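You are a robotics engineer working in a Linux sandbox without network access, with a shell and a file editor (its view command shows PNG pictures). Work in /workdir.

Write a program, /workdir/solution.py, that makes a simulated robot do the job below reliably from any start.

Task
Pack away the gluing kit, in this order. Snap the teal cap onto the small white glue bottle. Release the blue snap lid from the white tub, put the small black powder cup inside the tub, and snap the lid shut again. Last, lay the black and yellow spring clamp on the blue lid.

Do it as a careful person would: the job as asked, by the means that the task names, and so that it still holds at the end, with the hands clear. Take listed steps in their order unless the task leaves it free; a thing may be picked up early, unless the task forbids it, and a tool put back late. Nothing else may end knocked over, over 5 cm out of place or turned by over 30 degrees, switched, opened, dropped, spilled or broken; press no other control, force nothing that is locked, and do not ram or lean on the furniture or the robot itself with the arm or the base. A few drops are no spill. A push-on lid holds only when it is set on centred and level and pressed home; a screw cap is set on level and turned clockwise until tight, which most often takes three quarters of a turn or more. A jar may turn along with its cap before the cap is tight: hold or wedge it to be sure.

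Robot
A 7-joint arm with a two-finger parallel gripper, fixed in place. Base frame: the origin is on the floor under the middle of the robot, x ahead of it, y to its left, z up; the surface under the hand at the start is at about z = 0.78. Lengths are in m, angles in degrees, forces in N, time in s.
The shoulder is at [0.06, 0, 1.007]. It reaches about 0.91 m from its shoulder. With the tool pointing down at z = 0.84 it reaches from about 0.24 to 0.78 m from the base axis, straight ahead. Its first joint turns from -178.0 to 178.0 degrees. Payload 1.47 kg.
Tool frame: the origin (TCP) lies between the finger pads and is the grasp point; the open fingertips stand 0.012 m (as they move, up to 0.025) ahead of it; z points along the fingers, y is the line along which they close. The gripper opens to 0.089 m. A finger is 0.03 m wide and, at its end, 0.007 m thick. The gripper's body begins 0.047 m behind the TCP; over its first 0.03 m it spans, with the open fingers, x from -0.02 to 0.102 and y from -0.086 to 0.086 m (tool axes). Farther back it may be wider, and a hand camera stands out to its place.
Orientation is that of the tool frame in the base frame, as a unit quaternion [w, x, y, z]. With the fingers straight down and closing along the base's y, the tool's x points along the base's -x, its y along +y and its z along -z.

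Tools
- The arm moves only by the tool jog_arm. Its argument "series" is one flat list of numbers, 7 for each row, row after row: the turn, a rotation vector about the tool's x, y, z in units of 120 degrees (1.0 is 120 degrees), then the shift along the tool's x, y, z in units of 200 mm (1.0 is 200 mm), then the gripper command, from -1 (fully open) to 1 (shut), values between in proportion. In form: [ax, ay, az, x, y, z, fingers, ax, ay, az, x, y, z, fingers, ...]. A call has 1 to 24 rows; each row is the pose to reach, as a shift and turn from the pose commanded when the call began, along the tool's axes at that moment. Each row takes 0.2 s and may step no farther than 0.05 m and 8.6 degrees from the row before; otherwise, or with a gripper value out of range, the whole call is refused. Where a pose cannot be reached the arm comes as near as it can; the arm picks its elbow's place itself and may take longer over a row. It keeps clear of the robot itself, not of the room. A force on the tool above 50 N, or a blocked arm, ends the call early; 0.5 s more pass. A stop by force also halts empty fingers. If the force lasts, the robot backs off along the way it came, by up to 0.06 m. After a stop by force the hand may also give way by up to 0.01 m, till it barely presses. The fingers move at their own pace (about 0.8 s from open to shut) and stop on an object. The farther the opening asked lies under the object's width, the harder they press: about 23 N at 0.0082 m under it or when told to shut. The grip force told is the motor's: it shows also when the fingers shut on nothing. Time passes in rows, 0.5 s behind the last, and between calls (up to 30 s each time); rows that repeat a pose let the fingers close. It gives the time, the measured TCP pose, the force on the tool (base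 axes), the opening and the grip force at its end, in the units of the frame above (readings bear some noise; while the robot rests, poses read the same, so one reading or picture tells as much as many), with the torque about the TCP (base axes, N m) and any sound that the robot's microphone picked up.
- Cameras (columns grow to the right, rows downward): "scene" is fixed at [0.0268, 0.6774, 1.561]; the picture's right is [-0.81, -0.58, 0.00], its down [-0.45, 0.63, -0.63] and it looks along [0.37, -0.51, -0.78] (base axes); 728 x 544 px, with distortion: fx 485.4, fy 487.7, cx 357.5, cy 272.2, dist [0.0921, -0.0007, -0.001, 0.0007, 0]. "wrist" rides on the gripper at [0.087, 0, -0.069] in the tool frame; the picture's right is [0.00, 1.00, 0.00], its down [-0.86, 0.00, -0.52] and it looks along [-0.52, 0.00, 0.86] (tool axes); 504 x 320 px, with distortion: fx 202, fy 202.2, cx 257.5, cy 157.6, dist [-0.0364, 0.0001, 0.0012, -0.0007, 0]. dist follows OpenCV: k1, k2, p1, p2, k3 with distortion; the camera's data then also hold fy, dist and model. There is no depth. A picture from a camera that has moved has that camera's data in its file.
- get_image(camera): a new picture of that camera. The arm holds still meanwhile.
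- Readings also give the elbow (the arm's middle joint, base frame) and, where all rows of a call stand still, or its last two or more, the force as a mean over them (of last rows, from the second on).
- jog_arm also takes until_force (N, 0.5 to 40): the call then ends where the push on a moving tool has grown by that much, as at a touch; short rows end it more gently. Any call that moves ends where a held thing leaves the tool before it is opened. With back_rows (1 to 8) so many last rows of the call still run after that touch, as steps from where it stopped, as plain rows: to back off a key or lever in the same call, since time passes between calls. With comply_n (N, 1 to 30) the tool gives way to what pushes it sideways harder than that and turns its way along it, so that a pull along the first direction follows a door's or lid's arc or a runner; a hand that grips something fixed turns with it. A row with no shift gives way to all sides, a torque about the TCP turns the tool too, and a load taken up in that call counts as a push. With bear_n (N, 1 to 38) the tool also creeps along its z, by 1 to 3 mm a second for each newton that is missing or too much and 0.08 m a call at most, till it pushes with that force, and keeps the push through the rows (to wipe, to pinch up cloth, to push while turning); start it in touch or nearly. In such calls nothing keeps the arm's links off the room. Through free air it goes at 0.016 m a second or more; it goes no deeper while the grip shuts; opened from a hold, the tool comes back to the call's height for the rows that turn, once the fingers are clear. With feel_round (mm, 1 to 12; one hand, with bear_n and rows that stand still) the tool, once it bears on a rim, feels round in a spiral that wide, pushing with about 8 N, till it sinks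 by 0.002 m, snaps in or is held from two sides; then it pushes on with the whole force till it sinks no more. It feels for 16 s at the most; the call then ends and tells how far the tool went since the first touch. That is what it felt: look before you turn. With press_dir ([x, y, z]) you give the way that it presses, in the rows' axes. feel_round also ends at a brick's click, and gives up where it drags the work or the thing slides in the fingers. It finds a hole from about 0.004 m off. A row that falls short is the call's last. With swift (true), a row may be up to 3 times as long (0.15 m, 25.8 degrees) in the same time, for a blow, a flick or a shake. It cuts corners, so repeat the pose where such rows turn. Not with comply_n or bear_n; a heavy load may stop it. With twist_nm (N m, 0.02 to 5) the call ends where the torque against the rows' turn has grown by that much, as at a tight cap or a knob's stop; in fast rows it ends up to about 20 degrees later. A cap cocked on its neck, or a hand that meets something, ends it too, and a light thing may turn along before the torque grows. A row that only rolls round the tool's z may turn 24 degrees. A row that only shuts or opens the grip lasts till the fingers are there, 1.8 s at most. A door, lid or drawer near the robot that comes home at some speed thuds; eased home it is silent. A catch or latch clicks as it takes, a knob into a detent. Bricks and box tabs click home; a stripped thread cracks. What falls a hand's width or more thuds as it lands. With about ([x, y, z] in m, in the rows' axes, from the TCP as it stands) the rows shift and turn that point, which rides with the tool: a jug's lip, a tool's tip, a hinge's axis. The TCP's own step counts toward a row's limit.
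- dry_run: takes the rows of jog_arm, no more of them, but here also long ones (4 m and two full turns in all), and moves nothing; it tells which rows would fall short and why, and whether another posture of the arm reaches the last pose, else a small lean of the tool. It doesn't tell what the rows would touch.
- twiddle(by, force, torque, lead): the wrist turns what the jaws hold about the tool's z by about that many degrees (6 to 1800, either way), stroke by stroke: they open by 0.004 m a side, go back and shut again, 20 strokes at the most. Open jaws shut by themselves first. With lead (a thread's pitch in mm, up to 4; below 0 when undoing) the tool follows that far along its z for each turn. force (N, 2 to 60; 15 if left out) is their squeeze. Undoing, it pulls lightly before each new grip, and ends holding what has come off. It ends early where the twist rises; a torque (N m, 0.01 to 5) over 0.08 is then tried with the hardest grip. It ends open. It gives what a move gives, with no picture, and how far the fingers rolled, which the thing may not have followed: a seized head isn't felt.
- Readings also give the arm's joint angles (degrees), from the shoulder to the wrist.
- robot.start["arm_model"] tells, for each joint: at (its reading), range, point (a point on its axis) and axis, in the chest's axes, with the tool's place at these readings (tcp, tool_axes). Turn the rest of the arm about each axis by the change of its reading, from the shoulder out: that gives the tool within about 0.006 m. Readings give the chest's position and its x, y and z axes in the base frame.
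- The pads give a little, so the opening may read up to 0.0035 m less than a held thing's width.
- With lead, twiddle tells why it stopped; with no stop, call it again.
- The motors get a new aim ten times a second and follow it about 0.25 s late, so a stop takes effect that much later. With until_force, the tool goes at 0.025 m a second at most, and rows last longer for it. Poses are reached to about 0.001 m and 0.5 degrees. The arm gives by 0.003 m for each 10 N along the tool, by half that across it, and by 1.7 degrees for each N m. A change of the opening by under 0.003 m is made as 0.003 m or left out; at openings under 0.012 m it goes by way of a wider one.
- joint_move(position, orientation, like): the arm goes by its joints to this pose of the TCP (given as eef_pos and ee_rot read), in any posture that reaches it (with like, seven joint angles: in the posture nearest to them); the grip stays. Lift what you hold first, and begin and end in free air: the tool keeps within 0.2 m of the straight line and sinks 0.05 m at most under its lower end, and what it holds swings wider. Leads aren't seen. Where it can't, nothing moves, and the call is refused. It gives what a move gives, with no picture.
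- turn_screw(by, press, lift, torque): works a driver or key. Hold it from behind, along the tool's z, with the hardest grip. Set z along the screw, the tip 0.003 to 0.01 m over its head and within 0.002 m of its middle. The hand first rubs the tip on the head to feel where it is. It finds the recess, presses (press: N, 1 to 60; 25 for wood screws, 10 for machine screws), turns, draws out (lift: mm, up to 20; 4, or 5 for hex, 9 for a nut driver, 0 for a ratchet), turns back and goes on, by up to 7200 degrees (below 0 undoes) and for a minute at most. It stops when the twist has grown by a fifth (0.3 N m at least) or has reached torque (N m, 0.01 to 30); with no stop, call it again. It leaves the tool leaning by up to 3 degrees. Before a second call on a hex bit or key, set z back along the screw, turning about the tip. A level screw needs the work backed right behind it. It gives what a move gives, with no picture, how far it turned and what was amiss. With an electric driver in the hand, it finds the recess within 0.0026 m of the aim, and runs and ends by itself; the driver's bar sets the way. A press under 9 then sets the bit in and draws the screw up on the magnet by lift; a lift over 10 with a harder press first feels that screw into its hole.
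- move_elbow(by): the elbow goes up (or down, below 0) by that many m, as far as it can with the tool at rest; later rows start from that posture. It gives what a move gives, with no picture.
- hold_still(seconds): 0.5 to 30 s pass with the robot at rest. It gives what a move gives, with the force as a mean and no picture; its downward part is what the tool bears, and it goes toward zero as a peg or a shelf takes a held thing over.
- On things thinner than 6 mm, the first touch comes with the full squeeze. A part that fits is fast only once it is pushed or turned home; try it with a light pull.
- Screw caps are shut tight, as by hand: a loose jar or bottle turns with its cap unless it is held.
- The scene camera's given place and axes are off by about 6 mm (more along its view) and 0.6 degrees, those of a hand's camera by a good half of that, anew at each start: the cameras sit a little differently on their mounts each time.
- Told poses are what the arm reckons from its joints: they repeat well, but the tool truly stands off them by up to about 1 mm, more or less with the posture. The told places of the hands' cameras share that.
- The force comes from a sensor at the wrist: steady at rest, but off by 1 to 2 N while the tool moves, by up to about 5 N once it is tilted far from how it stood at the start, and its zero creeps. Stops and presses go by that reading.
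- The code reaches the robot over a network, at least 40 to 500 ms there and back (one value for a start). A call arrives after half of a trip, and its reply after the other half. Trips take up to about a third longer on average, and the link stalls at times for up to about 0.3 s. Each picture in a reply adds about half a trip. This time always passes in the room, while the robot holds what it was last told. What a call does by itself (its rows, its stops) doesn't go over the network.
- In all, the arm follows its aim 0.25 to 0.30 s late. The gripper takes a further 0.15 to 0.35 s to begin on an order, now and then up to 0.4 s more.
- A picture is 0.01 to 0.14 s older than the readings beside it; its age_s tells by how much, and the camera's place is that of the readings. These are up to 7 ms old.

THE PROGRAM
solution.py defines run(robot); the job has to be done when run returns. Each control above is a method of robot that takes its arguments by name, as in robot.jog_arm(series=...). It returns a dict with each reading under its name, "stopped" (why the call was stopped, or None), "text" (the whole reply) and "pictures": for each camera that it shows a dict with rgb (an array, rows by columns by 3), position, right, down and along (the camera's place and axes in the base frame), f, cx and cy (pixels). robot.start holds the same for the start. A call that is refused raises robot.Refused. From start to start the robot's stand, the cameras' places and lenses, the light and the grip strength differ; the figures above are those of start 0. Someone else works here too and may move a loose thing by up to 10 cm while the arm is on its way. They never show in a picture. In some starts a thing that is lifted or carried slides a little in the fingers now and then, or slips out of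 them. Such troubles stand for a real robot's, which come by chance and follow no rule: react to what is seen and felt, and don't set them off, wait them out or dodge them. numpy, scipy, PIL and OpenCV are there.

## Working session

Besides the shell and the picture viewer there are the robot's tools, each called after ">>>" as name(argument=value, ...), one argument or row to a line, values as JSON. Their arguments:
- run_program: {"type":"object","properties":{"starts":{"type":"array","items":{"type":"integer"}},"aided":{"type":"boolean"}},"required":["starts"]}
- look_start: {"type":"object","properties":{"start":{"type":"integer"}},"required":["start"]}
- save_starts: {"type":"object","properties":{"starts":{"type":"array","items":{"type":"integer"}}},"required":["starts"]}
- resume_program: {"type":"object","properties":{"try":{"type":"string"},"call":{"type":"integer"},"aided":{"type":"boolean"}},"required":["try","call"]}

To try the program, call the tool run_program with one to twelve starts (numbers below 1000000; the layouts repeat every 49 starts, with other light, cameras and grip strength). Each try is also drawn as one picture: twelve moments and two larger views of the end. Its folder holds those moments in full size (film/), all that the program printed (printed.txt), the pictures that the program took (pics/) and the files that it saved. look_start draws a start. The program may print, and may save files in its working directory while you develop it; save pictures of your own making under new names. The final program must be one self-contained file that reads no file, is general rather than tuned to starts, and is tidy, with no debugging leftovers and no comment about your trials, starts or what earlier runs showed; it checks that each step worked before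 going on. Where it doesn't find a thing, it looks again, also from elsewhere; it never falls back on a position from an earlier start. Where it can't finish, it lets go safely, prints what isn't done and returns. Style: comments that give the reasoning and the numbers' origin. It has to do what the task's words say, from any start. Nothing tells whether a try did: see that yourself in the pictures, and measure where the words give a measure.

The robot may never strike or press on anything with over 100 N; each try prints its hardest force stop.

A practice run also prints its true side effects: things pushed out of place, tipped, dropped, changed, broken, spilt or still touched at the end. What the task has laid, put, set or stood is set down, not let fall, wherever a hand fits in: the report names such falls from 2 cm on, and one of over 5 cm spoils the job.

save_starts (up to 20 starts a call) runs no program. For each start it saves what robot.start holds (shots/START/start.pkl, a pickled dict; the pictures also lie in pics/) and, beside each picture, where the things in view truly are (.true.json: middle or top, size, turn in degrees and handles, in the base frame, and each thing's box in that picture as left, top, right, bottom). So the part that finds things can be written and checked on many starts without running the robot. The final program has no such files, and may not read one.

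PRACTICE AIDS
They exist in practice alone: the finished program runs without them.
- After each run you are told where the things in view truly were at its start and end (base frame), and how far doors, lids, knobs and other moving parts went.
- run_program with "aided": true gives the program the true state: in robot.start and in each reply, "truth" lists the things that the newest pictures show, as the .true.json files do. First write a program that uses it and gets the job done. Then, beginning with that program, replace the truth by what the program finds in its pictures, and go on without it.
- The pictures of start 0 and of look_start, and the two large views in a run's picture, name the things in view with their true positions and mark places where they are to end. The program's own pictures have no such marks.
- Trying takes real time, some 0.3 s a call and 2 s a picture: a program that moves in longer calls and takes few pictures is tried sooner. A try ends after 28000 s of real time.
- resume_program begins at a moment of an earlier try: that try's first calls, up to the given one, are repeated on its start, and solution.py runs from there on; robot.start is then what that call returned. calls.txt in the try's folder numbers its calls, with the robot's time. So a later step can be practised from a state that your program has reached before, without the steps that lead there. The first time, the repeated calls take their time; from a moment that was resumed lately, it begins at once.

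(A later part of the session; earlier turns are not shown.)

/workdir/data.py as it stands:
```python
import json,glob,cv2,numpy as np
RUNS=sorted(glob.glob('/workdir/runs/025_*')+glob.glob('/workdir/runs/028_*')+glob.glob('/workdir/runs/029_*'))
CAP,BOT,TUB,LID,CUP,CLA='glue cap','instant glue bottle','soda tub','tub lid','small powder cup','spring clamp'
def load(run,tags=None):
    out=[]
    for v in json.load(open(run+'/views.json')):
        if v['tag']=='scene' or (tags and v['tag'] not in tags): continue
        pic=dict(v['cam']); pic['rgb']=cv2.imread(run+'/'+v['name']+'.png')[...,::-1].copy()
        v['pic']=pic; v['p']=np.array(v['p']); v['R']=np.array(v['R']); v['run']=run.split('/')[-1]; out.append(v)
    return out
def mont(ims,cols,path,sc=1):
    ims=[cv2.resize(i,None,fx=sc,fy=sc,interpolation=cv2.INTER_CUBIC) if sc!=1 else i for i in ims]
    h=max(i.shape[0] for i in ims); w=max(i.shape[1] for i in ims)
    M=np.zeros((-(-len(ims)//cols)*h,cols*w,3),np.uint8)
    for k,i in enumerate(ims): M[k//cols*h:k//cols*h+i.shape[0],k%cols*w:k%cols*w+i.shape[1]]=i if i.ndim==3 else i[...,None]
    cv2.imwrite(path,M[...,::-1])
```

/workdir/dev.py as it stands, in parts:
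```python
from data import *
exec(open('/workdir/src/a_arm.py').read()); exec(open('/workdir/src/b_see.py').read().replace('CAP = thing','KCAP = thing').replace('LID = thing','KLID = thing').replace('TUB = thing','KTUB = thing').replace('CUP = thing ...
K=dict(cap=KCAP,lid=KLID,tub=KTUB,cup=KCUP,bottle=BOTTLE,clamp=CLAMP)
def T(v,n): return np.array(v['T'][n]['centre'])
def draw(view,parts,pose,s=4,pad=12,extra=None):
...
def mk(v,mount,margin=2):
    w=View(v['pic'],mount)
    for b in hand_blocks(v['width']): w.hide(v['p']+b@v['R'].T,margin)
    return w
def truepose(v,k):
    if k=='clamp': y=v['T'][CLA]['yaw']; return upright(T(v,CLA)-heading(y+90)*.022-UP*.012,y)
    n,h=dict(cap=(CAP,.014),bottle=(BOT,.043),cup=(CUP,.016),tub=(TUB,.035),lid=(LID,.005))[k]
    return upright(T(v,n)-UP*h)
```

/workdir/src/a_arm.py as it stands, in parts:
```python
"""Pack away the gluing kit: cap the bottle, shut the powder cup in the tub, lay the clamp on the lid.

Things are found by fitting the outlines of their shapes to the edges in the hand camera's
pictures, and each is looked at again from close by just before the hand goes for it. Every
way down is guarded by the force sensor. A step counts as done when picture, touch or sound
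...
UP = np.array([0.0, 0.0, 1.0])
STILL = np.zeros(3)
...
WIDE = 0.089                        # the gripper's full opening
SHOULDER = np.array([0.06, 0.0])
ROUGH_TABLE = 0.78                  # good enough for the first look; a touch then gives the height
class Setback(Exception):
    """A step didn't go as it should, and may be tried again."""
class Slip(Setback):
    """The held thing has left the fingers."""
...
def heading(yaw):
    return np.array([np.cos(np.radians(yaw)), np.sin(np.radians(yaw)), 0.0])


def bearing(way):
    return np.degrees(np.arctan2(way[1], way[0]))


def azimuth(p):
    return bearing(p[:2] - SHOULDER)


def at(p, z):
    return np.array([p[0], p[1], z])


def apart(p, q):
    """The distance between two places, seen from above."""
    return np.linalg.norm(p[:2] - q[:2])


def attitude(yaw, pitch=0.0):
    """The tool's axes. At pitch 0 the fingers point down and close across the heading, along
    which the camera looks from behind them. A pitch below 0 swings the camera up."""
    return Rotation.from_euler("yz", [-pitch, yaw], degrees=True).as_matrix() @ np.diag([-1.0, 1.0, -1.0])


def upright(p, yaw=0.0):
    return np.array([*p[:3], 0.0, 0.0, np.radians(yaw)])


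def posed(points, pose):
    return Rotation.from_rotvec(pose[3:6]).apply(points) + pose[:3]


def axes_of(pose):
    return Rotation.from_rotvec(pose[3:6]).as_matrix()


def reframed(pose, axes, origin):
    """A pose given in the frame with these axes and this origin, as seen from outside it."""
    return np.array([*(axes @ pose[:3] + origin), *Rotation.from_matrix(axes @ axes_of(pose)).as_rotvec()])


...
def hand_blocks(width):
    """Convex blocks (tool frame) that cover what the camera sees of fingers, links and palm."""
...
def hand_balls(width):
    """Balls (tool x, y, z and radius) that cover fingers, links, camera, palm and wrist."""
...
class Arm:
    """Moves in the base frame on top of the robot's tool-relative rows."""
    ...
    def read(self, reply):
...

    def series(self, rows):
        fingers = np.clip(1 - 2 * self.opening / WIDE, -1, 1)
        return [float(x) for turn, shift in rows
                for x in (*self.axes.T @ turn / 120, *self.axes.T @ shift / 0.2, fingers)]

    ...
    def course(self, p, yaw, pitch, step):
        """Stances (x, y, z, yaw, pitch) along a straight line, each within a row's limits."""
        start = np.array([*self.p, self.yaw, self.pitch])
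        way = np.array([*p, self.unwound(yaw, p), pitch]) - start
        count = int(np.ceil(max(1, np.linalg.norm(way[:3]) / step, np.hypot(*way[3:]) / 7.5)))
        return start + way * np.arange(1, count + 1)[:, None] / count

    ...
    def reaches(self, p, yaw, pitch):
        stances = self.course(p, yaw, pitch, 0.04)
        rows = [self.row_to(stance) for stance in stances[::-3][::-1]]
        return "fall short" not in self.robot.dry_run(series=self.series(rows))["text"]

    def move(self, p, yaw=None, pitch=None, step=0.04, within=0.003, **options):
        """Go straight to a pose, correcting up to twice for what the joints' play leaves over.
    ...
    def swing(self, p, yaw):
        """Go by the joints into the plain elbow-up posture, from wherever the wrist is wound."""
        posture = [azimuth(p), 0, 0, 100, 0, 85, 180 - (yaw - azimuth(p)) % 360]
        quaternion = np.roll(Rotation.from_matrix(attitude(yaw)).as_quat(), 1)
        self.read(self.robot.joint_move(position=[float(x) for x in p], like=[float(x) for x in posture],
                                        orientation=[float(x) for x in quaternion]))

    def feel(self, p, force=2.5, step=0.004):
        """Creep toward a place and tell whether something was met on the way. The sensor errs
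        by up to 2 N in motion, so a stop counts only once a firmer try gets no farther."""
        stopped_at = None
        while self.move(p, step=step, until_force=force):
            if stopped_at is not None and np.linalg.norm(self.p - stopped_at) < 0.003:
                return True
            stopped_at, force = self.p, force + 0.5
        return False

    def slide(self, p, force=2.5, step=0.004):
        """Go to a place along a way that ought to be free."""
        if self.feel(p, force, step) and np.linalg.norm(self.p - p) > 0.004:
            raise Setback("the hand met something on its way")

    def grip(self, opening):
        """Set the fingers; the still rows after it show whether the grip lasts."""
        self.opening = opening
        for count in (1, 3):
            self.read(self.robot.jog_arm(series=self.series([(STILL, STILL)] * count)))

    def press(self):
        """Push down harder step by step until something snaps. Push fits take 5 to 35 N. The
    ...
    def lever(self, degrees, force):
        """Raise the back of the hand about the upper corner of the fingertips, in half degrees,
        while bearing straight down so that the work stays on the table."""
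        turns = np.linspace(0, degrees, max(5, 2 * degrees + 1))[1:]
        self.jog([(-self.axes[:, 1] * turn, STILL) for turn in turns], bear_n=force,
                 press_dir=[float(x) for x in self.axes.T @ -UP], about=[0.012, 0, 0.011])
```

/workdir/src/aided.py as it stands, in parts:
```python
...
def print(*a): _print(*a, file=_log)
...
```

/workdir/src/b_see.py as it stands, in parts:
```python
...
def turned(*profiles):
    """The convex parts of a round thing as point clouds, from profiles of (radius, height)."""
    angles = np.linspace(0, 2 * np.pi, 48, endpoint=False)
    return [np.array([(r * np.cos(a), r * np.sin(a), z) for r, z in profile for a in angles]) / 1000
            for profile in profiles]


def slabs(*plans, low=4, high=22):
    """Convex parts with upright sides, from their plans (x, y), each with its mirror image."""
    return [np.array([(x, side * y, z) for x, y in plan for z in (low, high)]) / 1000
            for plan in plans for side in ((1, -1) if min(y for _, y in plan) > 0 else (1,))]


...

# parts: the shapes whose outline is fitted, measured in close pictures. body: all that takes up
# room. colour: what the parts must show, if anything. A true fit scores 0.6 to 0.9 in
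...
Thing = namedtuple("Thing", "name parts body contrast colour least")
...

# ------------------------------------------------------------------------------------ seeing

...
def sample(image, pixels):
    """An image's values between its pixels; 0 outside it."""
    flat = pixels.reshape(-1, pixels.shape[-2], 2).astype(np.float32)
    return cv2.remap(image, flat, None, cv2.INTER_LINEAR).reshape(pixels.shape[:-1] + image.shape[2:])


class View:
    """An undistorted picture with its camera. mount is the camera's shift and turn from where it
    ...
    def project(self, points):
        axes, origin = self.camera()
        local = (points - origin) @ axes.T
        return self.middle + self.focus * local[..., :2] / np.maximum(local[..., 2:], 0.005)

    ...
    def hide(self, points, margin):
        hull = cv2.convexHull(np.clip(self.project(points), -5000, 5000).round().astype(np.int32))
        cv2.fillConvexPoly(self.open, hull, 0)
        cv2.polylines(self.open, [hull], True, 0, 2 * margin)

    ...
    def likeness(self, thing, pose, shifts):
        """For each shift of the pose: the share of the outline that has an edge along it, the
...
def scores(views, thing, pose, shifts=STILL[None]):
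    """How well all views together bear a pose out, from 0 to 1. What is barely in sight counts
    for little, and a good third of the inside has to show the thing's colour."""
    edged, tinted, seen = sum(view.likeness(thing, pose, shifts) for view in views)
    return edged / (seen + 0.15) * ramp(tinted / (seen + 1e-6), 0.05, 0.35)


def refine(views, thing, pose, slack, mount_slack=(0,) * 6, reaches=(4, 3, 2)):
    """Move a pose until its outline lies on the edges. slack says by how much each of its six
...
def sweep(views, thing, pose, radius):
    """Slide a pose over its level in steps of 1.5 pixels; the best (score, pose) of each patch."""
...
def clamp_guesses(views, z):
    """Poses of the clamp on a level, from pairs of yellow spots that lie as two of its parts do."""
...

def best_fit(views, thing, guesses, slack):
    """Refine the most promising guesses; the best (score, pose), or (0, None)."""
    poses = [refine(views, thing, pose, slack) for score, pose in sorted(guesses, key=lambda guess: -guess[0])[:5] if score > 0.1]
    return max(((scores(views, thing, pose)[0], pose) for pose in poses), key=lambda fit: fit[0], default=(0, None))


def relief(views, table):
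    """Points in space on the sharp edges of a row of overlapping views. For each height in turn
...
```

```bash
cd /workdir && cat > t13.py <<'EOF'
from dev import *
import pickle
M=pickle.load(open('mounts.pkl','rb')); print(list(M)[:2])
held=dict(caphand='cap',botside='cap',botover='cap',lidhand='lid',cuphand='cup',tublook='cup',tubover='cup',tublook2='lid',lidover='lid',clamphand='clamp',lidlook3='clamp',clampover='clamp')
nom=dict(cap=(0,0,.038),lid=(-.029,0,.014),cup=(0,0,.0437))
res={k:[] for k in K}; emp={k:[] for k in K}
for r in RUNS:
    m=M.get(r,M.get(r.split('/')[-1]))
    for v in load(r,held):
        k=held[v['tag']]; tr=truepose(v,k); d=v['R'].T@(tr[:3]-v['p']); w=mk(v,m.copy())
        inhand=np.linalg.norm(d)<.047 and abs(d[2])<.047 and (k!='lid' or d[0]<0 and d[2]<.02)
        if not inhand:
            if k=='clamp': tr=upright(v['p']-heading(v['yaw'])*.02-UP*.026,v['yaw'])
            else: tr=upright(v['p']+v['R']@nom[k])
        for sl in (.003,):
            p=refine([w],K[k],tr,[sl]*3+[.08,.08,0],reaches=(8,4,2)); e,t,s=w.likeness(K[k],p,STILL[None])[:,0]
            row=[*(v['R'].T@(p[:3]-tr[:3])*1e3),np.degrees(np.arcsin((v['R'].T@axes_of(p)[:,2])[0])),scores([w],K[k],p)[0],e/(s+.15),s]
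            (res if inhand else emp)[k].append(row)
np.set_printoptions(precision=2,suppress=True,linewidth=200)
for k in res:
    if res[k]:
        a=np.array(res[k]); print(k,len(a),'\n mean',a.mean(0),'\n sd  ',a.std(0),'\n min ',a.min(0),'\n max ',a.max(0))
        if emp[k]: print(' empty',np.array(emp[k])[:,4:].T)
EOF
python t13.py
```

```text
['/workdir/runs/025_start1', '/workdir/runs/025_start2']
cap 68 
 mean [-0.07  0.12  0.15  0.26  0.73  0.73  0.67] 
 sd   [0.81 0.59 1.   2.11 0.05 0.05 0.1 ] 
 min  [-2.83 -1.26 -1.25 -2.96  0.53  0.53  0.47] 
 max  [ 1.37  1.37  4.21 11.61  0.8   0.8   0.95]
 empty [[0. 0. 0. 0.]
 [0. 0. 0. 0.]
 [0. 0. 0. 0.]]
lid 55 
 mean [ 1.    0.11  0.15 -0.04  0.76  0.76  0.86] 
 sd   [0.66 0.4  0.3  0.5  0.03 0.03 0.07] 
 min  [-1.1  -0.88 -0.34 -2.13  0.67  0.67  0.6 ] 
 max  [2.34 1.07 0.85 1.08 0.81 0.81 0.93]
 empty [[-0.01 -0.   -0.   -0.   -0.01  0.   -0.    0.   -0.    0.05  0.1  -0.    0.   -0.  ]
 [-0.01 -0.03 -0.01 -0.04 -0.05  0.06 -0.04  0.31 -0.04  0.05  0.12 -0.15  0.07 -0.05]
 [ 0.37  0.38  0.37  0.4   0.37  0.83  0.8   0.84  0.83  0.82  0.83  0.84  0.83  0.83]]
cup 54 
 mean [ 0.48 -0.07 -0.15 -0.3   0.63  0.63  0.55] 
 sd   [1.04 0.53 0.82 1.25 0.12 0.12 0.01] 
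 min  [-2.41 -1.67 -1.63 -2.21  0.37  0.37  0.52] 
 max  [2.54 0.82 1.45 3.4  0.76 0.76 0.59]
clamp 42 
 mean [-1.33 -0.31  1.53 -1.21  0.34  0.34  0.73] 
 sd   [1.95 0.82 1.76 1.49 0.04 0.04 0.1 ] 
 min  [-3.96 -1.71 -2.15 -4.21  0.23  0.23  0.55] 
 max  [2.97 1.59 6.02 1.46 0.4  0.4  1.  ]
 empty [[-0.    0.    0.    0.    0.    0.    0.   -0.    0.  ]
 [-0.02  0.02  0.06  0.02  0.04  0.09  0.03 -0.03  0.06]
 [ 0.84  0.84  0.84  0.84  0.84  0.84  1.    0.85  0.85]]
```

```bash
cd /workdir && cat > t14.py <<'EOF'
from dev import *
import pickle
M=pickle.load(open('mounts.pkl','rb'))
ims=[]
for r in RUNS[::2]:
    for v in load(r,('cupin','lidparked')):
        w=mk(v,M[r].copy()); tub=truepose(v,'tub'); im=draw(w,KTUB.parts,tub,-220,10,v['tag']+r[-3:]); ims.append(im)
mont(ims,6,'/tmp/m1.png')
EOF
python t14.py
```

```text
(no output)
```

View /tmp/m1.png

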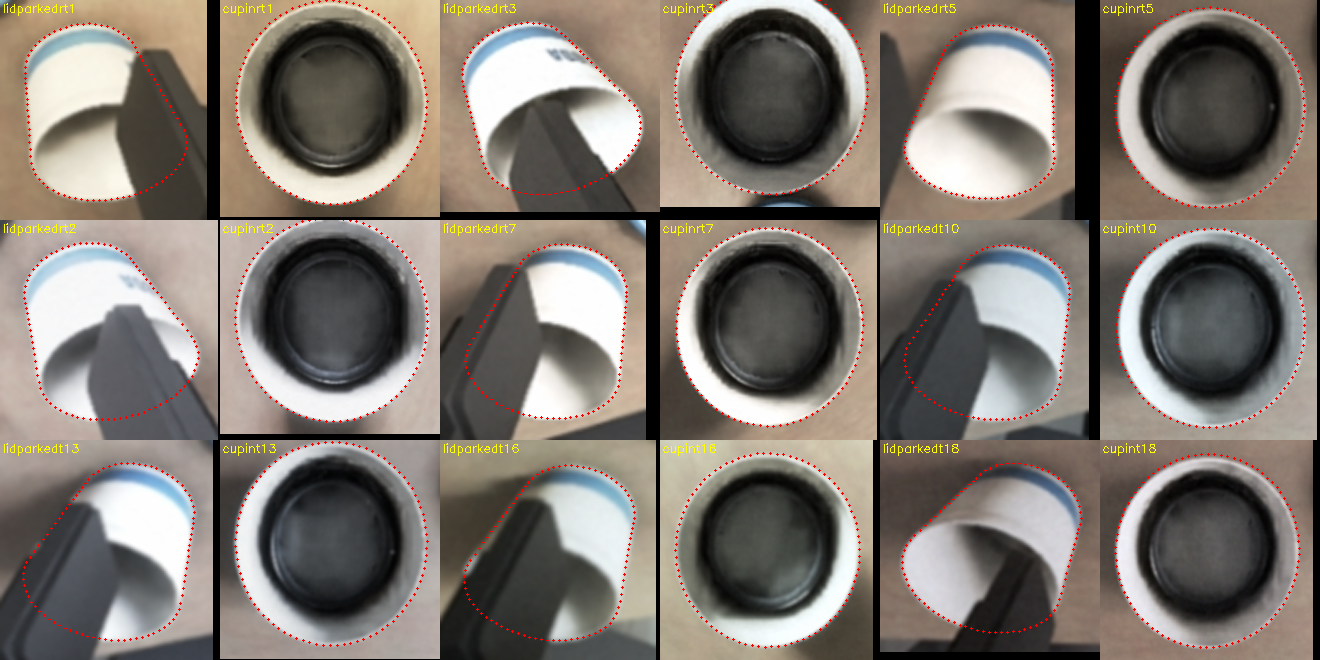

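```bash
cd /workdir && python - <<'EOF'
s=open('src/b_see.py').read()
a=s.index('# parts: the shapes whose outline is fitted')
b=s.index('# ------------------------------------------------------------------------------------ seeing')
new='''class Thing:
    """parts: the shapes whose outline is fitted, measured in close pictures; rest: what else
    takes up room. levels: the heights above the table where it may rest. colour: what the parts
    must show, if anything. least: the score that a fit needs; true fits get 0.6 to 0.9, or
    from 0.45 on where a white thing stands on light wood, and chance fits stay under 0.4."""

    def __init__(self, name, parts, contrast, colour=None, levels=(0,), least=0.45, rest=(), slack=(0, 0, 0, 0)):
        self.name, self.parts, self.contrast, self.colour = name, parts, contrast, colour
        self.levels, self.least = levels, least
        self.body = parts + list(rest)
        self.slack = (0.01, 0.01, *slack)       # how far a fit may move each number of a guessed pose
        # Corners, the middles of the edges and inner points stand for it where room is reckoned.
        points = np.vstack([(part + other) / 2 for part in self.body for other in (part, np.roll(part, 2, 0), part.mean(0))])
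        self.cloud = np.unique((points / 0.006).round(), axis=0) * 0.006


# Heights above the table, as felt with the fingertips.
CAP_SEAT, CAP_TOP = 0.067, 0.0954       # the cap's mouth and top, while it sits loose on the bottle
LID_SEAT, LID_TOP = 0.063, 0.073        # the underside and top of the shut lid
LID_LOOSE = 0.0012                      # what it stands higher until it is pressed home
TUB_FLOOR = 0.009

CAP = Thing("teal cap", turned([(5.7, 0), (4.6, 26), (3.1, 27.5)]), darker, "teal", (0, CAP_SEAT))
BOTTLE = Thing("glue bottle", turned([(13.2, 0), (14.2, 1.5), (14.2, 44), (12.6, 50), (8, 55)],
                                     [(8, 54), (8, 63.7), (4, 65.7)], [(3.8, 65.7), (1.1, 84.8)]), unlike, least=0.38)
LID = Thing("blue lid", turned([(44.9, 1), (44.9, 8.3), (43.4, 10)]), bluer, "blue", (LID_SEAT, 0), slack=(0.004, 0.05, 0.05, 0))
TUB = Thing("white tub", turned([(37.9, 0), (42.3, 68.5)]), unlike, least=0.42)
CUP = Thing("powder cup", turned([(29.8, 0), (32, 32)]), darker)
# The clamp's x points from its handles to its jaws. Its parts are the yellow sleeves and pads.
CLAMP = Thing("spring clamp", slabs([(-72, 34), (-72, 44), (-30, 42), (-30, 31)], [(58, -7.5), (58, 7.5), (76, 7.5), (76, -7.5)]),
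              yellower, "yellow", (0, LID_TOP), least=0.35, slack=(0, 0, 0, 0.1),
              rest=slabs([(-72, 31), (-72, 45), (5, 28), (5, 11)], [(-8, -28), (-8, 28), (45, 27), (66, 13), (66, -13), (45, -27)]))


'''
s=s[:a]+new+s[b:]
s=s.replace('''def best_fit(views, thing, guesses, slack):
    """Refine the most promising guesses; the best (score, pose), or (0, None)."""
    poses = [refine(views, thing, pose, slack) for score, pose in sorted(guesses, key=lambda guess: -guess[0])[:5] if score > 0.1]
    return max(((scores(views, thing, pose)[0], pose) for pose in poses), key=lambda fit: fit[0], default=(0, None))
''','''def best_fit(views, thing, guesses):
    """Refine the most promising guesses; the best (score, pose), or (0, None)."""
    poses = [refine(views, thing, pose, thing.slack) for score, pose in sorted(guesses, key=lambda guess: -guess[0])[:5] if score > 0.1]
    return max(((scores(views, thing, pose)[0], pose) for pose in poses), key=lambda fit: fit[0], default=(0, None))


def search(views, thing, near, radius):
    """The best (score, pose) of a thing around a place on the table, in each way it may rest."""
    if thing is CLAMP:
        return best_fit(views, thing, [guess for level in thing.levels for guess in clamp_guesses(views, near[2] + level)])
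    few = views[::2] if len(views) > 2 else views
    guesses = [guess for level in thing.levels for guess in sweep(few, thing, upright(near + UP * level), radius)]
    fit = best_fit(views, thing, guesses)
    if thing is CAP and fit[0] < 0.6:       # it may lie on its side, its axis 5.5 mm up
        lying = [np.array([*(near + UP * 0.0055), *heading(yaw) * np.radians(92)]) for yaw in range(0, 360, 15)]
        fit = best_fit(views, thing, guesses + [guess for pose in lying for guess in sweep(few, thing, pose, radius)])
    return fit
''')
open('src/b_see.py','w').write(s)
s=open('src/a_arm.py').read()
s=s.replace("while self.move(p, step=step, until_force=force):","while self.move(p, step=step, within=0.001, until_force=force):")
open('src/a_arm.py','w').write(s)
EOF
cat > src/c_job.py <<'EOF'


# ----------------------------------------------------------------------------------- the job

# How a thing is held: the opening that the fingers come and go with, the opening that holds it,
# and the TCP's height above the table while it is carried, which just clears where it goes to.
# The lid is wider than the hand opens, so it is taken by a chord, gently enough not to squirt
# out. The cup has to go into a narrow tub, so the fingers spread against its inside.
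Hold = namedtuple("Hold", "loose firm carry")
HOLDS = {CAP: Hold(0.04, 0, 0.135), LID: Hold(WIDE, 0.083, 0.11), CUP: Hold(0.022, 0.036, 0.128), CLAMP: Hold(0.075, 0, 0.125)}

SHUT_TIP = 0.0242       # how far the shut fingertips stand below the TCP
LOOK_HEIGHT = 0.16      # the TCP above the table for a close look
ROOMY = 0.02            # more room than this around the hand is of no further use
TRIES = 8


class Job:
    def __init__(self, robot):
        self.robot, self.arm = robot, Arm(robot)
        self.mount = np.zeros(6)
        self.table = ROUGH_TABLE
        self.middle = azimuth(self.arm.p)       # of the work, seen from the shoulder
        self.poses = {}                         # where each thing was last seen or put
        self.lost = []                          # things that have to be searched for anew
        self.marks = np.zeros((0, 3))           # points on the edges of all other things
        self.held = None
        self.seat = None                        # the held thing's pose in the tool frame
        self.home = None                        # the stance in which it was picked up
        self.way_out = None                     # while the hand is at a thing: (opening, place) to leave with
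        self.tries = 0

    # Looking

    def look(self):
        arm = self.arm
        view = View(self.robot.get_image(camera="wrist")["pictures"]["wrist"], self.mount)
        for block in hand_blocks(arm.width):    # until it is calibrated, the camera may be 12 pixels off
            view.hide(arm.p + block @ arm.axes.T, 2 if self.mount.any() else 12)
        if self.held:
            self.check_grip(view)
        return view

    def check_grip(self, view):
        """Make sure that the thing is still held, follow it if it slides, and mask it out."""
        arm, thing = self.arm, self.held
        pose = reframed(self.seat, arm.axes, arm.p)
        fit = refine([view], thing, pose, (0.003, 0.003, 0.003, 0.08, 0.08, 0), reaches=(8, 4, 2))
        if thing is not CUP and not arm.pinching():
            raise Slip(f"the {thing.name} is no longer in the fingers")
        if scores([view], thing, fit)[0] > 0.2:         # an empty hand scores under 0.1
            # One picture errs by about 1 mm, so small changes are averaged; a large one is a slide.
            pose += (fit - pose) * (0.5 if np.linalg.norm((fit - pose)[:3]) < 0.003 else 1)
            self.seat = arm.in_hand(pose)
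        elif thing is CUP:
            raise Setback("the powder cup is not to be seen on the fingers")
        for part in thing.body:
            view.hide(posed(part, pose), 4)

    def survey(self, middle):
        """Seven overlapping views straight down, along an arc around the shoulder."""
        views = []
        for i, turn in enumerate(range(39, -40, -13)):
            p = at(SHOULDER, self.table + 0.3) + heading(middle + turn) * (0.44, 0.5)[i % 2]
            if not views:
                self.arm.swing(p + UP * 0.02, middle + turn + 180)
                self.arm.opening = 0                    # shut fingers hide the least
            self.arm.move(p, middle + turn + 180, -31)
            views.append(self.look())
        return views

    def find(self, views=None):
        """Search for the lost things around the middle of the work, then to both sides of it."""
        for turn in (0, 70, -70):
            if not self.lost:
                return
            if turn or not views:
                views = self.survey(self.middle + turn)
            for thing in list(self.lost):
                score, pose = search(views, thing, at(SHOULDER, self.table) + heading(self.middle + turn) * 0.47, 0.5)
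                if score > thing.least:
                    self.poses[thing] = pose
                    self.lost.remove(thing)
        if self.lost:
            raise Setback(f"the {self.lost[0].name} is nowhere to be seen")

    def locate(self, thing):
        """Measure a thing's pose in two close views, which are returned. If it isn't near where
        it was (others move things by up to 0.1 m), look from higher up and from other sides."""
        height = max(HOLDS[self.held].carry, 0.125) if self.held else LOOK_HEIGHT
        aside = 0.09 if self.held is CLAMP else 0.04    # far enough to see past what is held
        for rise, turn in ((0, 0), (0.1, 0), (0.1, 110), (0.1, -110), (0, 60)):
            for _ in range(3):
                last = at(self.poses[thing], self.table)
                yaw = azimuth(last) + 180 + turn        # facing the robot, the hand looks down on the thing
                views = []
                for side in sorted((-aside, aside), key=lambda side: side * heading(yaw + 90) @ (last - self.arm.p)):
                    self.travel(last + UP * (height + rise) + heading(yaw) * 0.04 + heading(yaw + 90) * side, yaw)
                    views.append(self.look())
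                score, pose = search(views, thing, last, 0.13 + rise)
                if score < thing.least:
                    break
                self.poses[thing] = pose
                if apart(pose, last) < 0.025 and not rise:
                    return views
                rise = 0
        self.lost.append(thing)
        raise Setback(f"the {thing.name} is not where it was")

    def cup_in_tub(self):
        """Seen from above, the cup's wall is a near black ring inside the tub's white rim;
        an empty tub is at least 0.6 as bright there as on the rim."""
        views = self.locate(TUB)
        wall, rim = (np.median([sample(view.rgb, view.project(posed(ring, self.poses[TUB]))) for view in views])
                     for ring in turned([(28, 38)], [(41, 68)]))
        return wall < 0.4 * rim

    # Getting about

    def obstacles(self, *but):
        """All that stands on the table, filled in down to it. Marks under 12 mm are flat things."""
        tops = [self.marks[self.marks[:, 2] > self.table + 0.012]]
        tops += [posed(thing.cloud, pose) for thing, pose in self.poses.items() if thing not in (self.held, *but)]
        return cKDTree(np.vstack([part - UP * drop for part in tops for drop in np.arange(0, 0.15, 0.015)]))

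    def room(self, obstacles, stances):
        """The least gap that the hand and what it holds leave to the obstacles."""
        balls = hand_balls(self.arm.opening)
        if self.held:
            balls = np.vstack([balls, np.pad(posed(self.held.cloud, self.seat), ((0, 0), (0, 1)))])
        centres = np.array([stance[:3] + balls[:, :3] @ attitude(*stance[3:]).T for stance in np.array(stances)])
        return min(ROOMY, (obstacles.query(centres, distance_upper_bound=0.1)[0] - balls[:, 3]).min())

    def travel(self, p, yaw, pitch=0.0):
        """Go up as far as the things on the way call for, across, and down under guard."""
        arm, obstacles = self.arm, self.obstacles()
        stances = arm.course(p, yaw, pitch, 0.015)
        stances[:, 2] = max(arm.p[2], p[2])
        while stances[0, 2] < self.table + 0.3 and self.room(obstacles, stances) < 0.012:
            stances[:, 2] += 0.01
        step = 0.025 if self.held else 0.04
        if stances[0, 2] > arm.p[2] + 0.005:
            arm.move(at(arm.p, stances[0, 2]), step=step)
        arm.move(stances[-1, :3], yaw, pitch, step=step)
        if stances[0, 2] > p[2] + 0.002:
            arm.slide(p, force=6, step=0.01)

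    def approach(self, thing, way, yaws=None, ignore=()):
        """Bring the hand to its work on a thing. way(pose, yaw) gives the hand's pitch and the
        places that it goes through; from the first of them the thing is looked at once more.
        yaws(pose) gives the yaws that will do, the best first; the roomiest in reach is taken."""
        arm = self.arm

        def stances(yaw):
            pitch, places = way(self.poses[thing], yaw)
            return [np.array([*place, yaw, pitch]) for place in places]

        for _ in range(3):
            views = self.locate(thing)
            obstacles = self.obstacles(thing, *ignore)
            choices = sorted((yaws or self.any_yaw)(self.poses[thing]), key=lambda yaw: -self.room(obstacles, stances(yaw)))
            yaw = next((yaw for yaw in choices if arm.reaches(stances(yaw)[-1][:3], *stances(yaw)[-1][3:])), None)
            if yaw is None:
                raise Setback(f"the {thing.name} is out of reach")
            self.travel(stances(yaw)[0][:3], *stances(yaw)[0][3:])
            views.append(self.look())
            self.poses[thing] = refine(views, thing, self.poses[thing], thing.slack, reaches=(3, 2))
            edged, _, seen = views[-1].likeness(thing, self.poses[thing], STILL[None])[:, 0]
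            if edged > 0.25 * seen:         # colour is left out, since glare may take it from this side
                break
        else:
            raise Setback(f"the {thing.name} doesn't stay put")
        pitch, places = way(self.poses[thing], yaw)
        arm.move(places[0], yaw, pitch, within=0.001)
        self.way_out = arm.opening, places[0]
        for place in places[1:]:
            arm.slide(place)

    def any_yaw(self, pose):
        """Facing the robot if there is room. Each new try turns by 11 degrees, since a rim that
        slides out of the pads at one spot holds at the next."""
        return [azimuth(pose) + 180 + 11 * (self.tries % 4) + turn for turn in sorted(range(-135, 101, 22), key=abs)]

    def touch(self, z, tolerance, what):
        """Feel straight down for something that has to be met with the TCP at this height."""
        if not self.arm.feel(at(self.arm.p, z - tolerance)) or self.arm.p[2] > z + tolerance:
            raise Setback(what + " is not at the height it should be")

    def leave(self):
        """Let go, and take the hand back the way it came and up."""
        arm = self.arm
        opening, place = self.way_out
        if self.held:
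            self.poses[self.held] = reframed(self.seat, arm.axes, arm.p)
            opening = HOLDS[self.held].loose
            place = arm.p - heading(arm.yaw) * (0.01 if self.held is LID else 0)    # off the chord
        self.held = None
        if opening != arm.opening:
            arm.grip(opening)
        if apart(place, arm.p) > 0.004:
            arm.move(at(place, arm.p[2]), step=0.015)
        arm.move(at(arm.p, max(arm.p[2], self.table + LOOK_HEIGHT)), step=0.02)
        self.way_out = None

    # Handling

    def pick_up(self, thing, way, yaws=None, ignore=()):
        arm, hold = self.arm, HOLDS[thing]
        arm.opening = hold.loose
        self.approach(thing, way, yaws, ignore)
        arm.grip(hold.firm)
        if thing is not CUP and not arm.pinching():
            raise Setback(f"the fingers got no hold of the {thing.name}")
        self.held, self.seat, self.home = thing, arm.in_hand(self.poses[thing]), (arm.p, arm.yaw, arm.pitch)
        self.way_out = None
        arm.move(at(arm.p, self.table + hold.carry), step=0.015)
        self.look()

    def laying(self, place, yaw):
        """The pitch and the TCP's place that stand the held thing upright on a place."""
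        axis = axes_of(self.seat)[:, 2]
        pitch = np.degrees(np.arctan2(-axis[0], -axis[2]))
        return pitch, place - attitude(yaw, pitch) @ self.seat[:3]

    def set_on(self, base, level, hover, tolerance, ignore=()):
        """Lower the held thing onto the middle of another, from a hover that high above where it
        is to rest, and let go only if it comes to rest at that level."""
        def way(pose, yaw):
            pitch, p = self.laying(at(pose, self.table + level), yaw)
            return pitch, [p + UP * hover, p + UP * (tolerance + 0.004)]

        self.approach(base, way, ignore=ignore)
        self.touch(self.laying(at(self.arm.p, self.table + level), self.arm.yaw)[1][2], tolerance,
                   f"the {self.held.name} on the {base.name}")
        self.leave()

    def tap(self, thing, top, tolerance, ignore):
        """Touch the middle of a thing's top with the shut fingertips."""
        z = self.table + top + SHUT_TIP
        self.arm.opening = 0
        self.approach(thing, lambda pose, yaw: (0, [at(pose, z + tolerance + 0.012)]), ignore=ignore)
        self.touch(z, tolerance, "the top of the " + thing.name)

    def press_home(self, thing, top, base):
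        self.tap(thing, top, 0.003, [base])
        self.arm.press()
        self.leave()
        if self.arm.sound != "snap":
            raise Setback(f"the {thing.name} didn't snap on")

    def pick_up_lid(self):
        """Come down beside the lid's middle, where it is narrower than the open hand, and slide
        in until the pads' front edges are 14 mm from it: the chord there is 86 mm."""
        def way(pose, yaw):
            z = max(pose[2] + 0.012, self.table + 0.016)
            return 0, [at(pose, z + rise) - heading(yaw) * back for rise, back in ((0.04, 0.043), (0, 0.043), (0, 0.029))]

        self.pick_up(LID, way, ignore=[TUB] if self.poses[LID][2] > self.table + 0.03 else [])

    def release_lid(self):
        """Clasp the tub from the side just under the lid's rim, then raise the back of the hand:
        the fingers hold the tub down while their upper edges lever the rim up until it pops."""
        arm = self.arm

        def way(pose, yaw):
            corner = at(pose, self.table + 0.0555) - heading(yaw) * 0.004     # of the fingertips
            p = corner - attitude(yaw, -78) @ [0.015, 0, 0.0145]
            return -78, [p + heading(yaw) * 0.075, p]

        def yaws(pose):     # across the line from the shoulder, where the arm can lay the hand this flat
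            first = -1 if self.tries % 2 else 1
            return [azimuth(pose) + 180 + side * turn for side in (first, -first) for turn in (70, 80, 60, 90, 100, 110)]

        arm.opening = WIDE
        self.approach(LID, way, yaws, ignore=[TUB])
        arm.grip(0)
        if arm.width < 0.07:
            raise Setback("the fingers missed the tub")
        arm.lever(0, 6)
        for stroke in range(9):
            if arm.sound != "pop":
                arm.lever(2, max(6, 2 + 2 * stroke))
        if arm.sound != "pop":
            raise Setback("the lid didn't pop")
        arm.lever(8, 6)         # so that the far side comes free, too
        self.leave()

    def parking_place(self):
        """The nearest free patch of table for the held lid. A table is convex, so a place
        between the things that stand on it is sure to be on it."""
        others = np.vstack([posed(thing.cloud, pose) for thing, pose in self.poses.items() if thing is not LID])
        hull = cv2.convexHull(np.float32(np.vstack([others[:, :2], self.marks[self.marks[:, 2] > self.table + 0.012, :2]])))
        taken, obstacles = cKDTree(np.vstack([others, self.marks])[:, :2]), self.obstacles()
        choices = []
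        for radius in (0.125, 0.15, 0.18, 0.21):
            for turn in range(0, 360, 15):
                place = at(self.poses[TUB], self.table) + heading(turn) * radius
                gap = min(taken.query(place[:2])[0] - 0.045, cv2.pointPolygonTest(hull, tuple(place[:2]), True))
                for yaw in self.any_yaw(place)[:5]:
                    pitch, p = self.laying(place, yaw)
                    choices.append((min(gap, self.room(obstacles, [[*p, yaw, pitch]])), p, yaw, pitch))
        for gap, *stance in sorted(choices, key=lambda choice: -choice[0]):
            if gap > 0 and self.arm.reaches(*stance):
                return stance
        raise Setback("there is no room to put the lid down")

    # The steps. Each can be begun anew from wherever a setback has left things.

    def find_kit(self):
        """Find the lid, feel the table's height on it, calibrate the camera on its rim, and
        then find the other things and whatever else is in the way."""
        arm = self.arm
        self.mount[:], self.table, self.poses = 0, ROUGH_TABLE, {}
        scene = View(self.robot.get_image(camera="scene")["pictures"]["scene"], np.zeros(6))
        score, pose = search([scene], LID, at(SHOULDER, self.table) + heading(azimuth(arm.p)) * 0.4, 0.6)
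        if score > LID.least and not self.tries:
            self.middle = azimuth(pose)
        views = self.survey(self.middle)
        self.lost = [LID]
        self.find(views)
        if abs(azimuth(self.poses[LID]) - self.middle) > 20:
            self.middle = azimuth(self.poses[LID])
            views = self.survey(self.middle)
        self.marks = relief(views, self.table)

        self.tap(LID, LID_TOP, 0.02, [])
        self.table = arm.p[2] - SHUT_TIP - LID_TOP
        self.leave()
        lid, close = upright(at(self.poses[LID], self.table + LID_SEAT)), []
        for turn, height, side in ((60, 0.13, 0.03), (140, 0.18, 0.03), (220, 0.13, -0.03), (300, 0.18, -0.03)):
            yaw = azimuth(lid) + turn
            self.travel(at(lid, self.table + height) + heading(yaw) * 0.045 + heading(yaw + 90) * side, yaw)
            close.append(self.look())
        # The mount is off by some 4 mm and 0.35 degrees. The far views join in once it is roughly known.
        slack = (0.01, 0.01, 0, 0, 0, 0), (0.004, 0.004, 0.004, 0.006, 0.006, 0.006)
        lid = refine(close, LID, lid, *slack, reaches=(16, 8, 4))
        lid = refine(close + views, LID, lid, *slack)
        if min(view.likeness(LID, lid, STILL[None])[0, 0] for view in close) < 0.3:
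            raise Setback("the views of the lid don't agree")

        self.poses = {LID: lid, TUB: upright(at(lid, self.table))}
        self.lost = [CAP, BOTTLE, CUP, CLAMP]
        self.find(views)
        marks = relief(views, self.table)
        kit = cKDTree(np.vstack([posed(thing.cloud, pose)[:, :2] for thing, pose in self.poses.items()]))
        self.marks = marks[kit.query(marks[:, :2])[0] > 0.015]

    def cap_bottle(self):
        """Take the cap by its upper half; if it lies, across its middle with the top toward the
        camera, so that raising the camera stands it up."""
        def way(pose, yaw):
            standing = axes_of(pose)[2, 2] > 0.5
            p = at(posed([0, 0, 0.018], pose), pose[2] + (0.038 if standing else 0.02))
            return 0, [p + UP * 0.037, p]

        def yaws(pose):
            axis = axes_of(pose)[:, 2]
            return self.any_yaw(pose) if axis[2] > 0.5 else [bearing(-axis)]

        if self.arm.sound != "snap":
            self.pick_up(CAP, way, yaws, ignore=[BOTTLE] if self.poses[CAP][2] > self.table + 0.03 else [])
            self.set_on(BOTTLE, CAP_SEAT, hover=0.027, tolerance=0.004)
            self.press_home(CAP, CAP_TOP, BOTTLE)

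    def open_tub(self):
        if self.arm.sound != "pop":
            self.release_lid()
        self.poses[TUB] = upright(at(self.poses[LID], self.table)) if self.poses[LID][2] > self.table + 0.03 else self.poses[TUB]
        self.pick_up_lid()
        p, yaw, pitch = self.parking_place()
        self.travel(p + UP * 0.015, yaw, pitch)
        self.way_out = self.arm.opening, p
        self.touch(p[2], 0.007, "the table under the lid")
        self.leave()

    def stow_cup(self):
        def way(pose, yaw):     # the fingertips go 11 mm into the cup and stay above the powder
            return 0, [at(pose, self.table + z) for z in (0.09, 0.0445)]

        if self.tries and self.cup_in_tub():
            return
        self.pick_up(CUP, way)
        self.set_on(TUB, TUB_FLOOR, hover=0.072, tolerance=0.004)
        if not self.cup_in_tub():
            raise Setback("the powder cup is not in the tub")

    def shut_tub(self):
        if self.arm.sound != "snap":
            self.pick_up_lid()
            self.set_on(TUB, LID_SEAT + LID_LOOSE, hover=0.014, tolerance=0.003, ignore=[CUP])
            self.press_home(LID, LID_TOP + LID_LOOSE, TUB)

    def lay_clamp(self):
        """Take the clamp across its jaws' arms, 20 mm ahead of its middle, where they are parallel."""
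        def way(pose, yaw):
            return 0, [posed([0.02, 0, z], pose) for z in (0.075, 0.026)]

        def yaws(pose):
            along = bearing(axes_of(pose)[:, 0])
            return sorted((along, along + 180), key=lambda yaw: heading(yaw) @ heading(azimuth(pose)))

        def on_lid():
            self.locate(CLAMP)
            return self.poses[CLAMP][2] > self.table + 0.05 and apart(self.poses[CLAMP], self.poses[LID]) < 0.015

        if self.tries and on_lid():
            return
        self.pick_up(CLAMP, way, yaws, ignore=[LID, TUB] if self.poses[CLAMP][2] > self.table + 0.05 else [])
        self.set_on(LID, LID_TOP, hover=0.018, tolerance=0.007, ignore=[TUB])
        if not on_lid():
            raise Setback("the spring clamp doesn't lie on the lid")

    def withdraw(self):
        self.arm.opening = WIDE
        self.arm.move(at(self.arm.p, max(self.arm.p[2], self.table + 0.25)), pitch=0)

    # Setbacks

    def clear_hand(self):
        """Put what is still held back where it came from, and get away from the things."""
        arm = self.arm
        if self.held:
            p, yaw, pitch = self.home
            arm.move(at(arm.p, max(arm.p[2], self.table + HOLDS[self.held].carry)), step=0.015)
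            self.travel(p + UP * 0.025, yaw, pitch)
            arm.feel(p - UP * 0.008)
            self.way_out = arm.opening, p
        if self.way_out:
            self.leave()

    def attempt(self, step):
        """Try a step until it works; tells whether it did."""
        for self.tries in range(TRIES):
            try:
                self.clear_hand()
                if step not in (self.find_kit, self.withdraw):
                    self.find()
                step()
                return True
            except (Setback, self.robot.Refused) as setback:
                print("Setback:", setback)
                if isinstance(setback, Slip) and self.held:
                    self.poses[self.held] = upright(at(reframed(self.seat, self.arm.axes, self.arm.p), self.table))
                    self.held, self.way_out = None, (self.arm.opening, self.arm.p)
        return False


def run(robot):
    job = Job(robot)
    steps = [(job.find_kit, "find the kit"),
             (job.cap_bottle, "snap the cap onto the bottle"),
             (job.open_tub, "release the lid and take it off"),
             (job.stow_cup, "put the powder cup into the tub"),
             (job.shut_tub, "snap the lid shut"),
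             (job.lay_clamp, "lay the clamp on the lid")]
    while steps and job.attempt(steps[0][0]):
        steps.pop(0)
    job.attempt(job.withdraw)
    print("Not done: " + "; ".join(what for _, what in steps) if steps else "The gluing kit is packed away.")
EOF
python - <<'EOF'
s=open('/workdir/src/a_arm.py').read()
s=s.replace('''    def series(self, rows):''','''    def in_hand(self, pose):
        return reframed(pose, self.axes.T, -self.axes.T @ self.p)

    def pinching(self):
        """The motor's force shows also when the fingers have shut on nothing."""
        return self.squeeze > 8 and self.width > 0.005

    def series(self, rows):''')
open('/workdir/src/a_arm.py','w').write(s)
EOF
cat > src/z_dev.py <<'EOF'


# ===== development wrapper (not part of the final program) =====
import json, time as _time
_log = open('log.txt', 'w', buffering=1)
_print = print
_NAMES = {CAP: ('glue cap', .014), BOTTLE: ('instant glue bottle', .043), CUP: ('small powder cup', .016), TUB: ('soda tub', .035), LID: ('tub lid', .005), CLAMP: ('spring clamp', .012)}
_T, _V, _S = {}, [], dict(t=0, n=0, job=None)
def print(*a):
    _print(*a, file=_log); _print(*a)
def _note(*a): _print('%6.1f #%d' % (_S['t'], _S['n']), *a, file=_log)
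def _true(thing):
    n, h = _NAMES[thing]
    if n not in _T: return None
    t = _T[n]; p = np.array(t['centre']) - UP * h
    if thing is CLAMP: p = p - heading(t['yaw'] + 90) * .022
    return p
def _err(thing, pose):
    p = _true(thing)
    if p is None or pose is None: return ''
    return 'err %s tilt %s' % (np.round((pose[:3] - p) * 1e3, 1), _T[_NAMES[thing][0]]['tilt'])
class _Robot:
    def __init__(s, r): s.r = r; s.start = r.start; s.Refused = r.Refused; s.see(r.start)
    def see(s, r):
        _S['t'] = r.get('time_s', _S['t'])
        for t in r.get('truth') or []:
            if 'yaw' in t and 'size' in t: _T[t['name']] = {k: t[k] for k in ('centre', 'yaw', 'tilt')}
    def __getattr__(s, name):
        def call(**k):
            _S['n'] += 1
            r = getattr(s.r, name)(**k); s.see(r)
            h = [x for x in r['text'].split('\n') if x.startswith('heard') or 'left the tool' in x]
            if h: _note('SOUND', h, r.get('stopped'))
            if name == 'dry_run' and 'fall short' in r['text']: _note('dry', r['text'][:200].replace('\n', ' '))
            if name == 'get_image':
                p = r['pictures'][k['camera']]; a = _S['job'].arm; nm = 'v%03d' % len(_V)
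                cv2.imwrite(nm + '.png', p['rgb'][..., ::-1])
                _V.append(dict(name=nm, tag=k['camera'], cam={k: np.array(v).tolist() for k, v in p.items() if k != 'rgb'}, p=a.p.tolist(), R=a.axes.tolist(), width=a.width, yaw=a.yaw, pitch=a.pitch, T=dict(_T), mount=_S['job'].mount.tolist(), held=_S['job'].held and _S['job'].held.name))
                json.dump(_V, open('views.json', 'w'))
            return r
        return call
_search = search
def search(views, thing, near, radius):
    t = _time.process_time(); s, p = _search(views, thing, near, radius)
    _note('  search', thing.name, 'v%d' % (len(_V) - 1), 'score %.2f' % s, None if p is None else np.round(p, 3), _err(thing, p), '%.1fs' % (_time.process_time() - t))
    return s, p
def _wrap(cls, name, after):
    f = getattr(cls, name)
    def g(self, *a, **k):
        try: r = f(self, *a, **k)
        except Exception as e:
            _note('  !', name, repr(e)[:150]); raise
        m = after(self, a, r)
        if m is not None: _note(name, m)
        return r
    setattr(cls, name, g)
def _hand(j): a = j.arm; return 'p %s yaw %.0f(%.0f) pitch %.1f w %.4f f %.0f' % (np.round(a.p - UP * j.table, 4), a.yaw, a.yaw - azimuth(a.p), a.pitch, a.width, a.squeeze)
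_wrap(Job, 'approach', lambda j, a, r: '%s %s | %s' % (a[0].name, _err(a[0], j.poses[a[0]]), _hand(j)))
_wrap(Job, 'touch', lambda j, a, r: '%s off %.1f mm' % (a[2], (j.arm.p[2] - a[0]) * 1e3))
_wrap(Job, 'check_grip', lambda j, a, r: '%s seat %s pitch %.1f %s' % (j.held.name, np.round(j.seat[:3] * 1e3, 1), j.laying(STILL, 0)[0], _err(j.held, reframed(j.seat, j.arm.axes, j.arm.p))))
_wrap(Job, 'find_kit', lambda j, a, r: 'table %.4f mount %s %s marks %d' % (j.table, np.round(j.mount[:3] * 1e3, 1), np.round(np.degrees(j.mount[3:]), 2), len(j.marks)))
_wrap(Job, 'parking_place', lambda j, a, r: str(r))
_wrap(Job, 'cup_in_tub', lambda j, a, r: str(r))
_wrap(Job, 'leave', lambda j, a, r: ' '.join('%s %s t%s' % (n[-3:], t['centre'], t['tilt']) for n, t in _T.items() if n in [x[0] for x in _NAMES.values()]))
_wrap(Arm, 'grip', lambda s, a, r: '%s -> w %.4f f %.1f' % (a[0], s.width, s.squeeze))
_init = Job.__init__
def _new(self, robot): _S['job'] = self; _init(self, robot)
Job.__init__ = _new
_run = run
def run(robot):
    _run(_Robot(robot)); _note('END cpu %.0f' % _time.process_time(), 'pictures', len(_V))
EOF
cat > build.sh <<'EOF'
#!/bin/bash
cd /workdir; cat src/a_arm.py src/b_see.py src/c_job.py "$@" > solution.py; python -c "import ast;ast.parse(open('solution.py').read())"; wc -l solution.py
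EOF
chmod +x build.sh; ./build.sh src/z_dev.py
```

```text
1056 solution.py
```

>>> run_program(
  starts=[1],
  aided=true,
)

```text
start 1: the program ran to its end; ended at 428 s after 263 calls; force stops 0; side effects: none; picture: runs/032_start1/film.png
truly, at the start (base frame, m): instant glue bottle middle [0.679, 0.029, 0.823], turned -45.0 degrees; soda tub middle [0.438, 0.156, 0.815], turned -45.0 degrees; small powder cup middle [0.544, 0.262, 0.796], turned -45.0 degrees; spring clamp middle [0.285, 0.425, 0.792], turned -45.0 degrees; tub lid middle [0.438, 0.156, 0.848], turned -45.0 degrees; marked pipe middle [0.276, 0.601, 0.848], turned -45.0 degrees; pipe lamp body middle [0.494, 0.437, 0.836], turned -69.0 degrees; pipe cradle middle [0.276, 0.601, 0.798], turned -45.0 degrees
truly, at the end (base frame, m): instant glue bottle middle [0.679, 0.029, 0.823], turned -45.0 degrees; soda tub middle [0.441, 0.158, 0.815], turned -45.0 degrees; small powder cup middle [0.544, 0.264, 0.796], turned -46.0 degrees; spring clamp middle [0.448, 0.137, 0.865], turned -160.0 degrees; tub lid middle [0.441, 0.158, 0.848], turned -67.0 degrees; glue cap middle [0.679, 0.029, 0.86], turned -24.0 degrees; pipe lamp body middle [0.494, 0.437, 0.836], turned -69.0 degrees; teaspoon middle [0.774, 0.117, 0.787], turned 37.0 degrees
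truly, parts that move: test lamp switch turns from -12 (shut) to 12 (open) degrees: -12 at the start, -12 to -12 on the way, -12 at the end
Setback: the powder cup on the white tub is not at the height it should be
The gluing kit is packed away.
```

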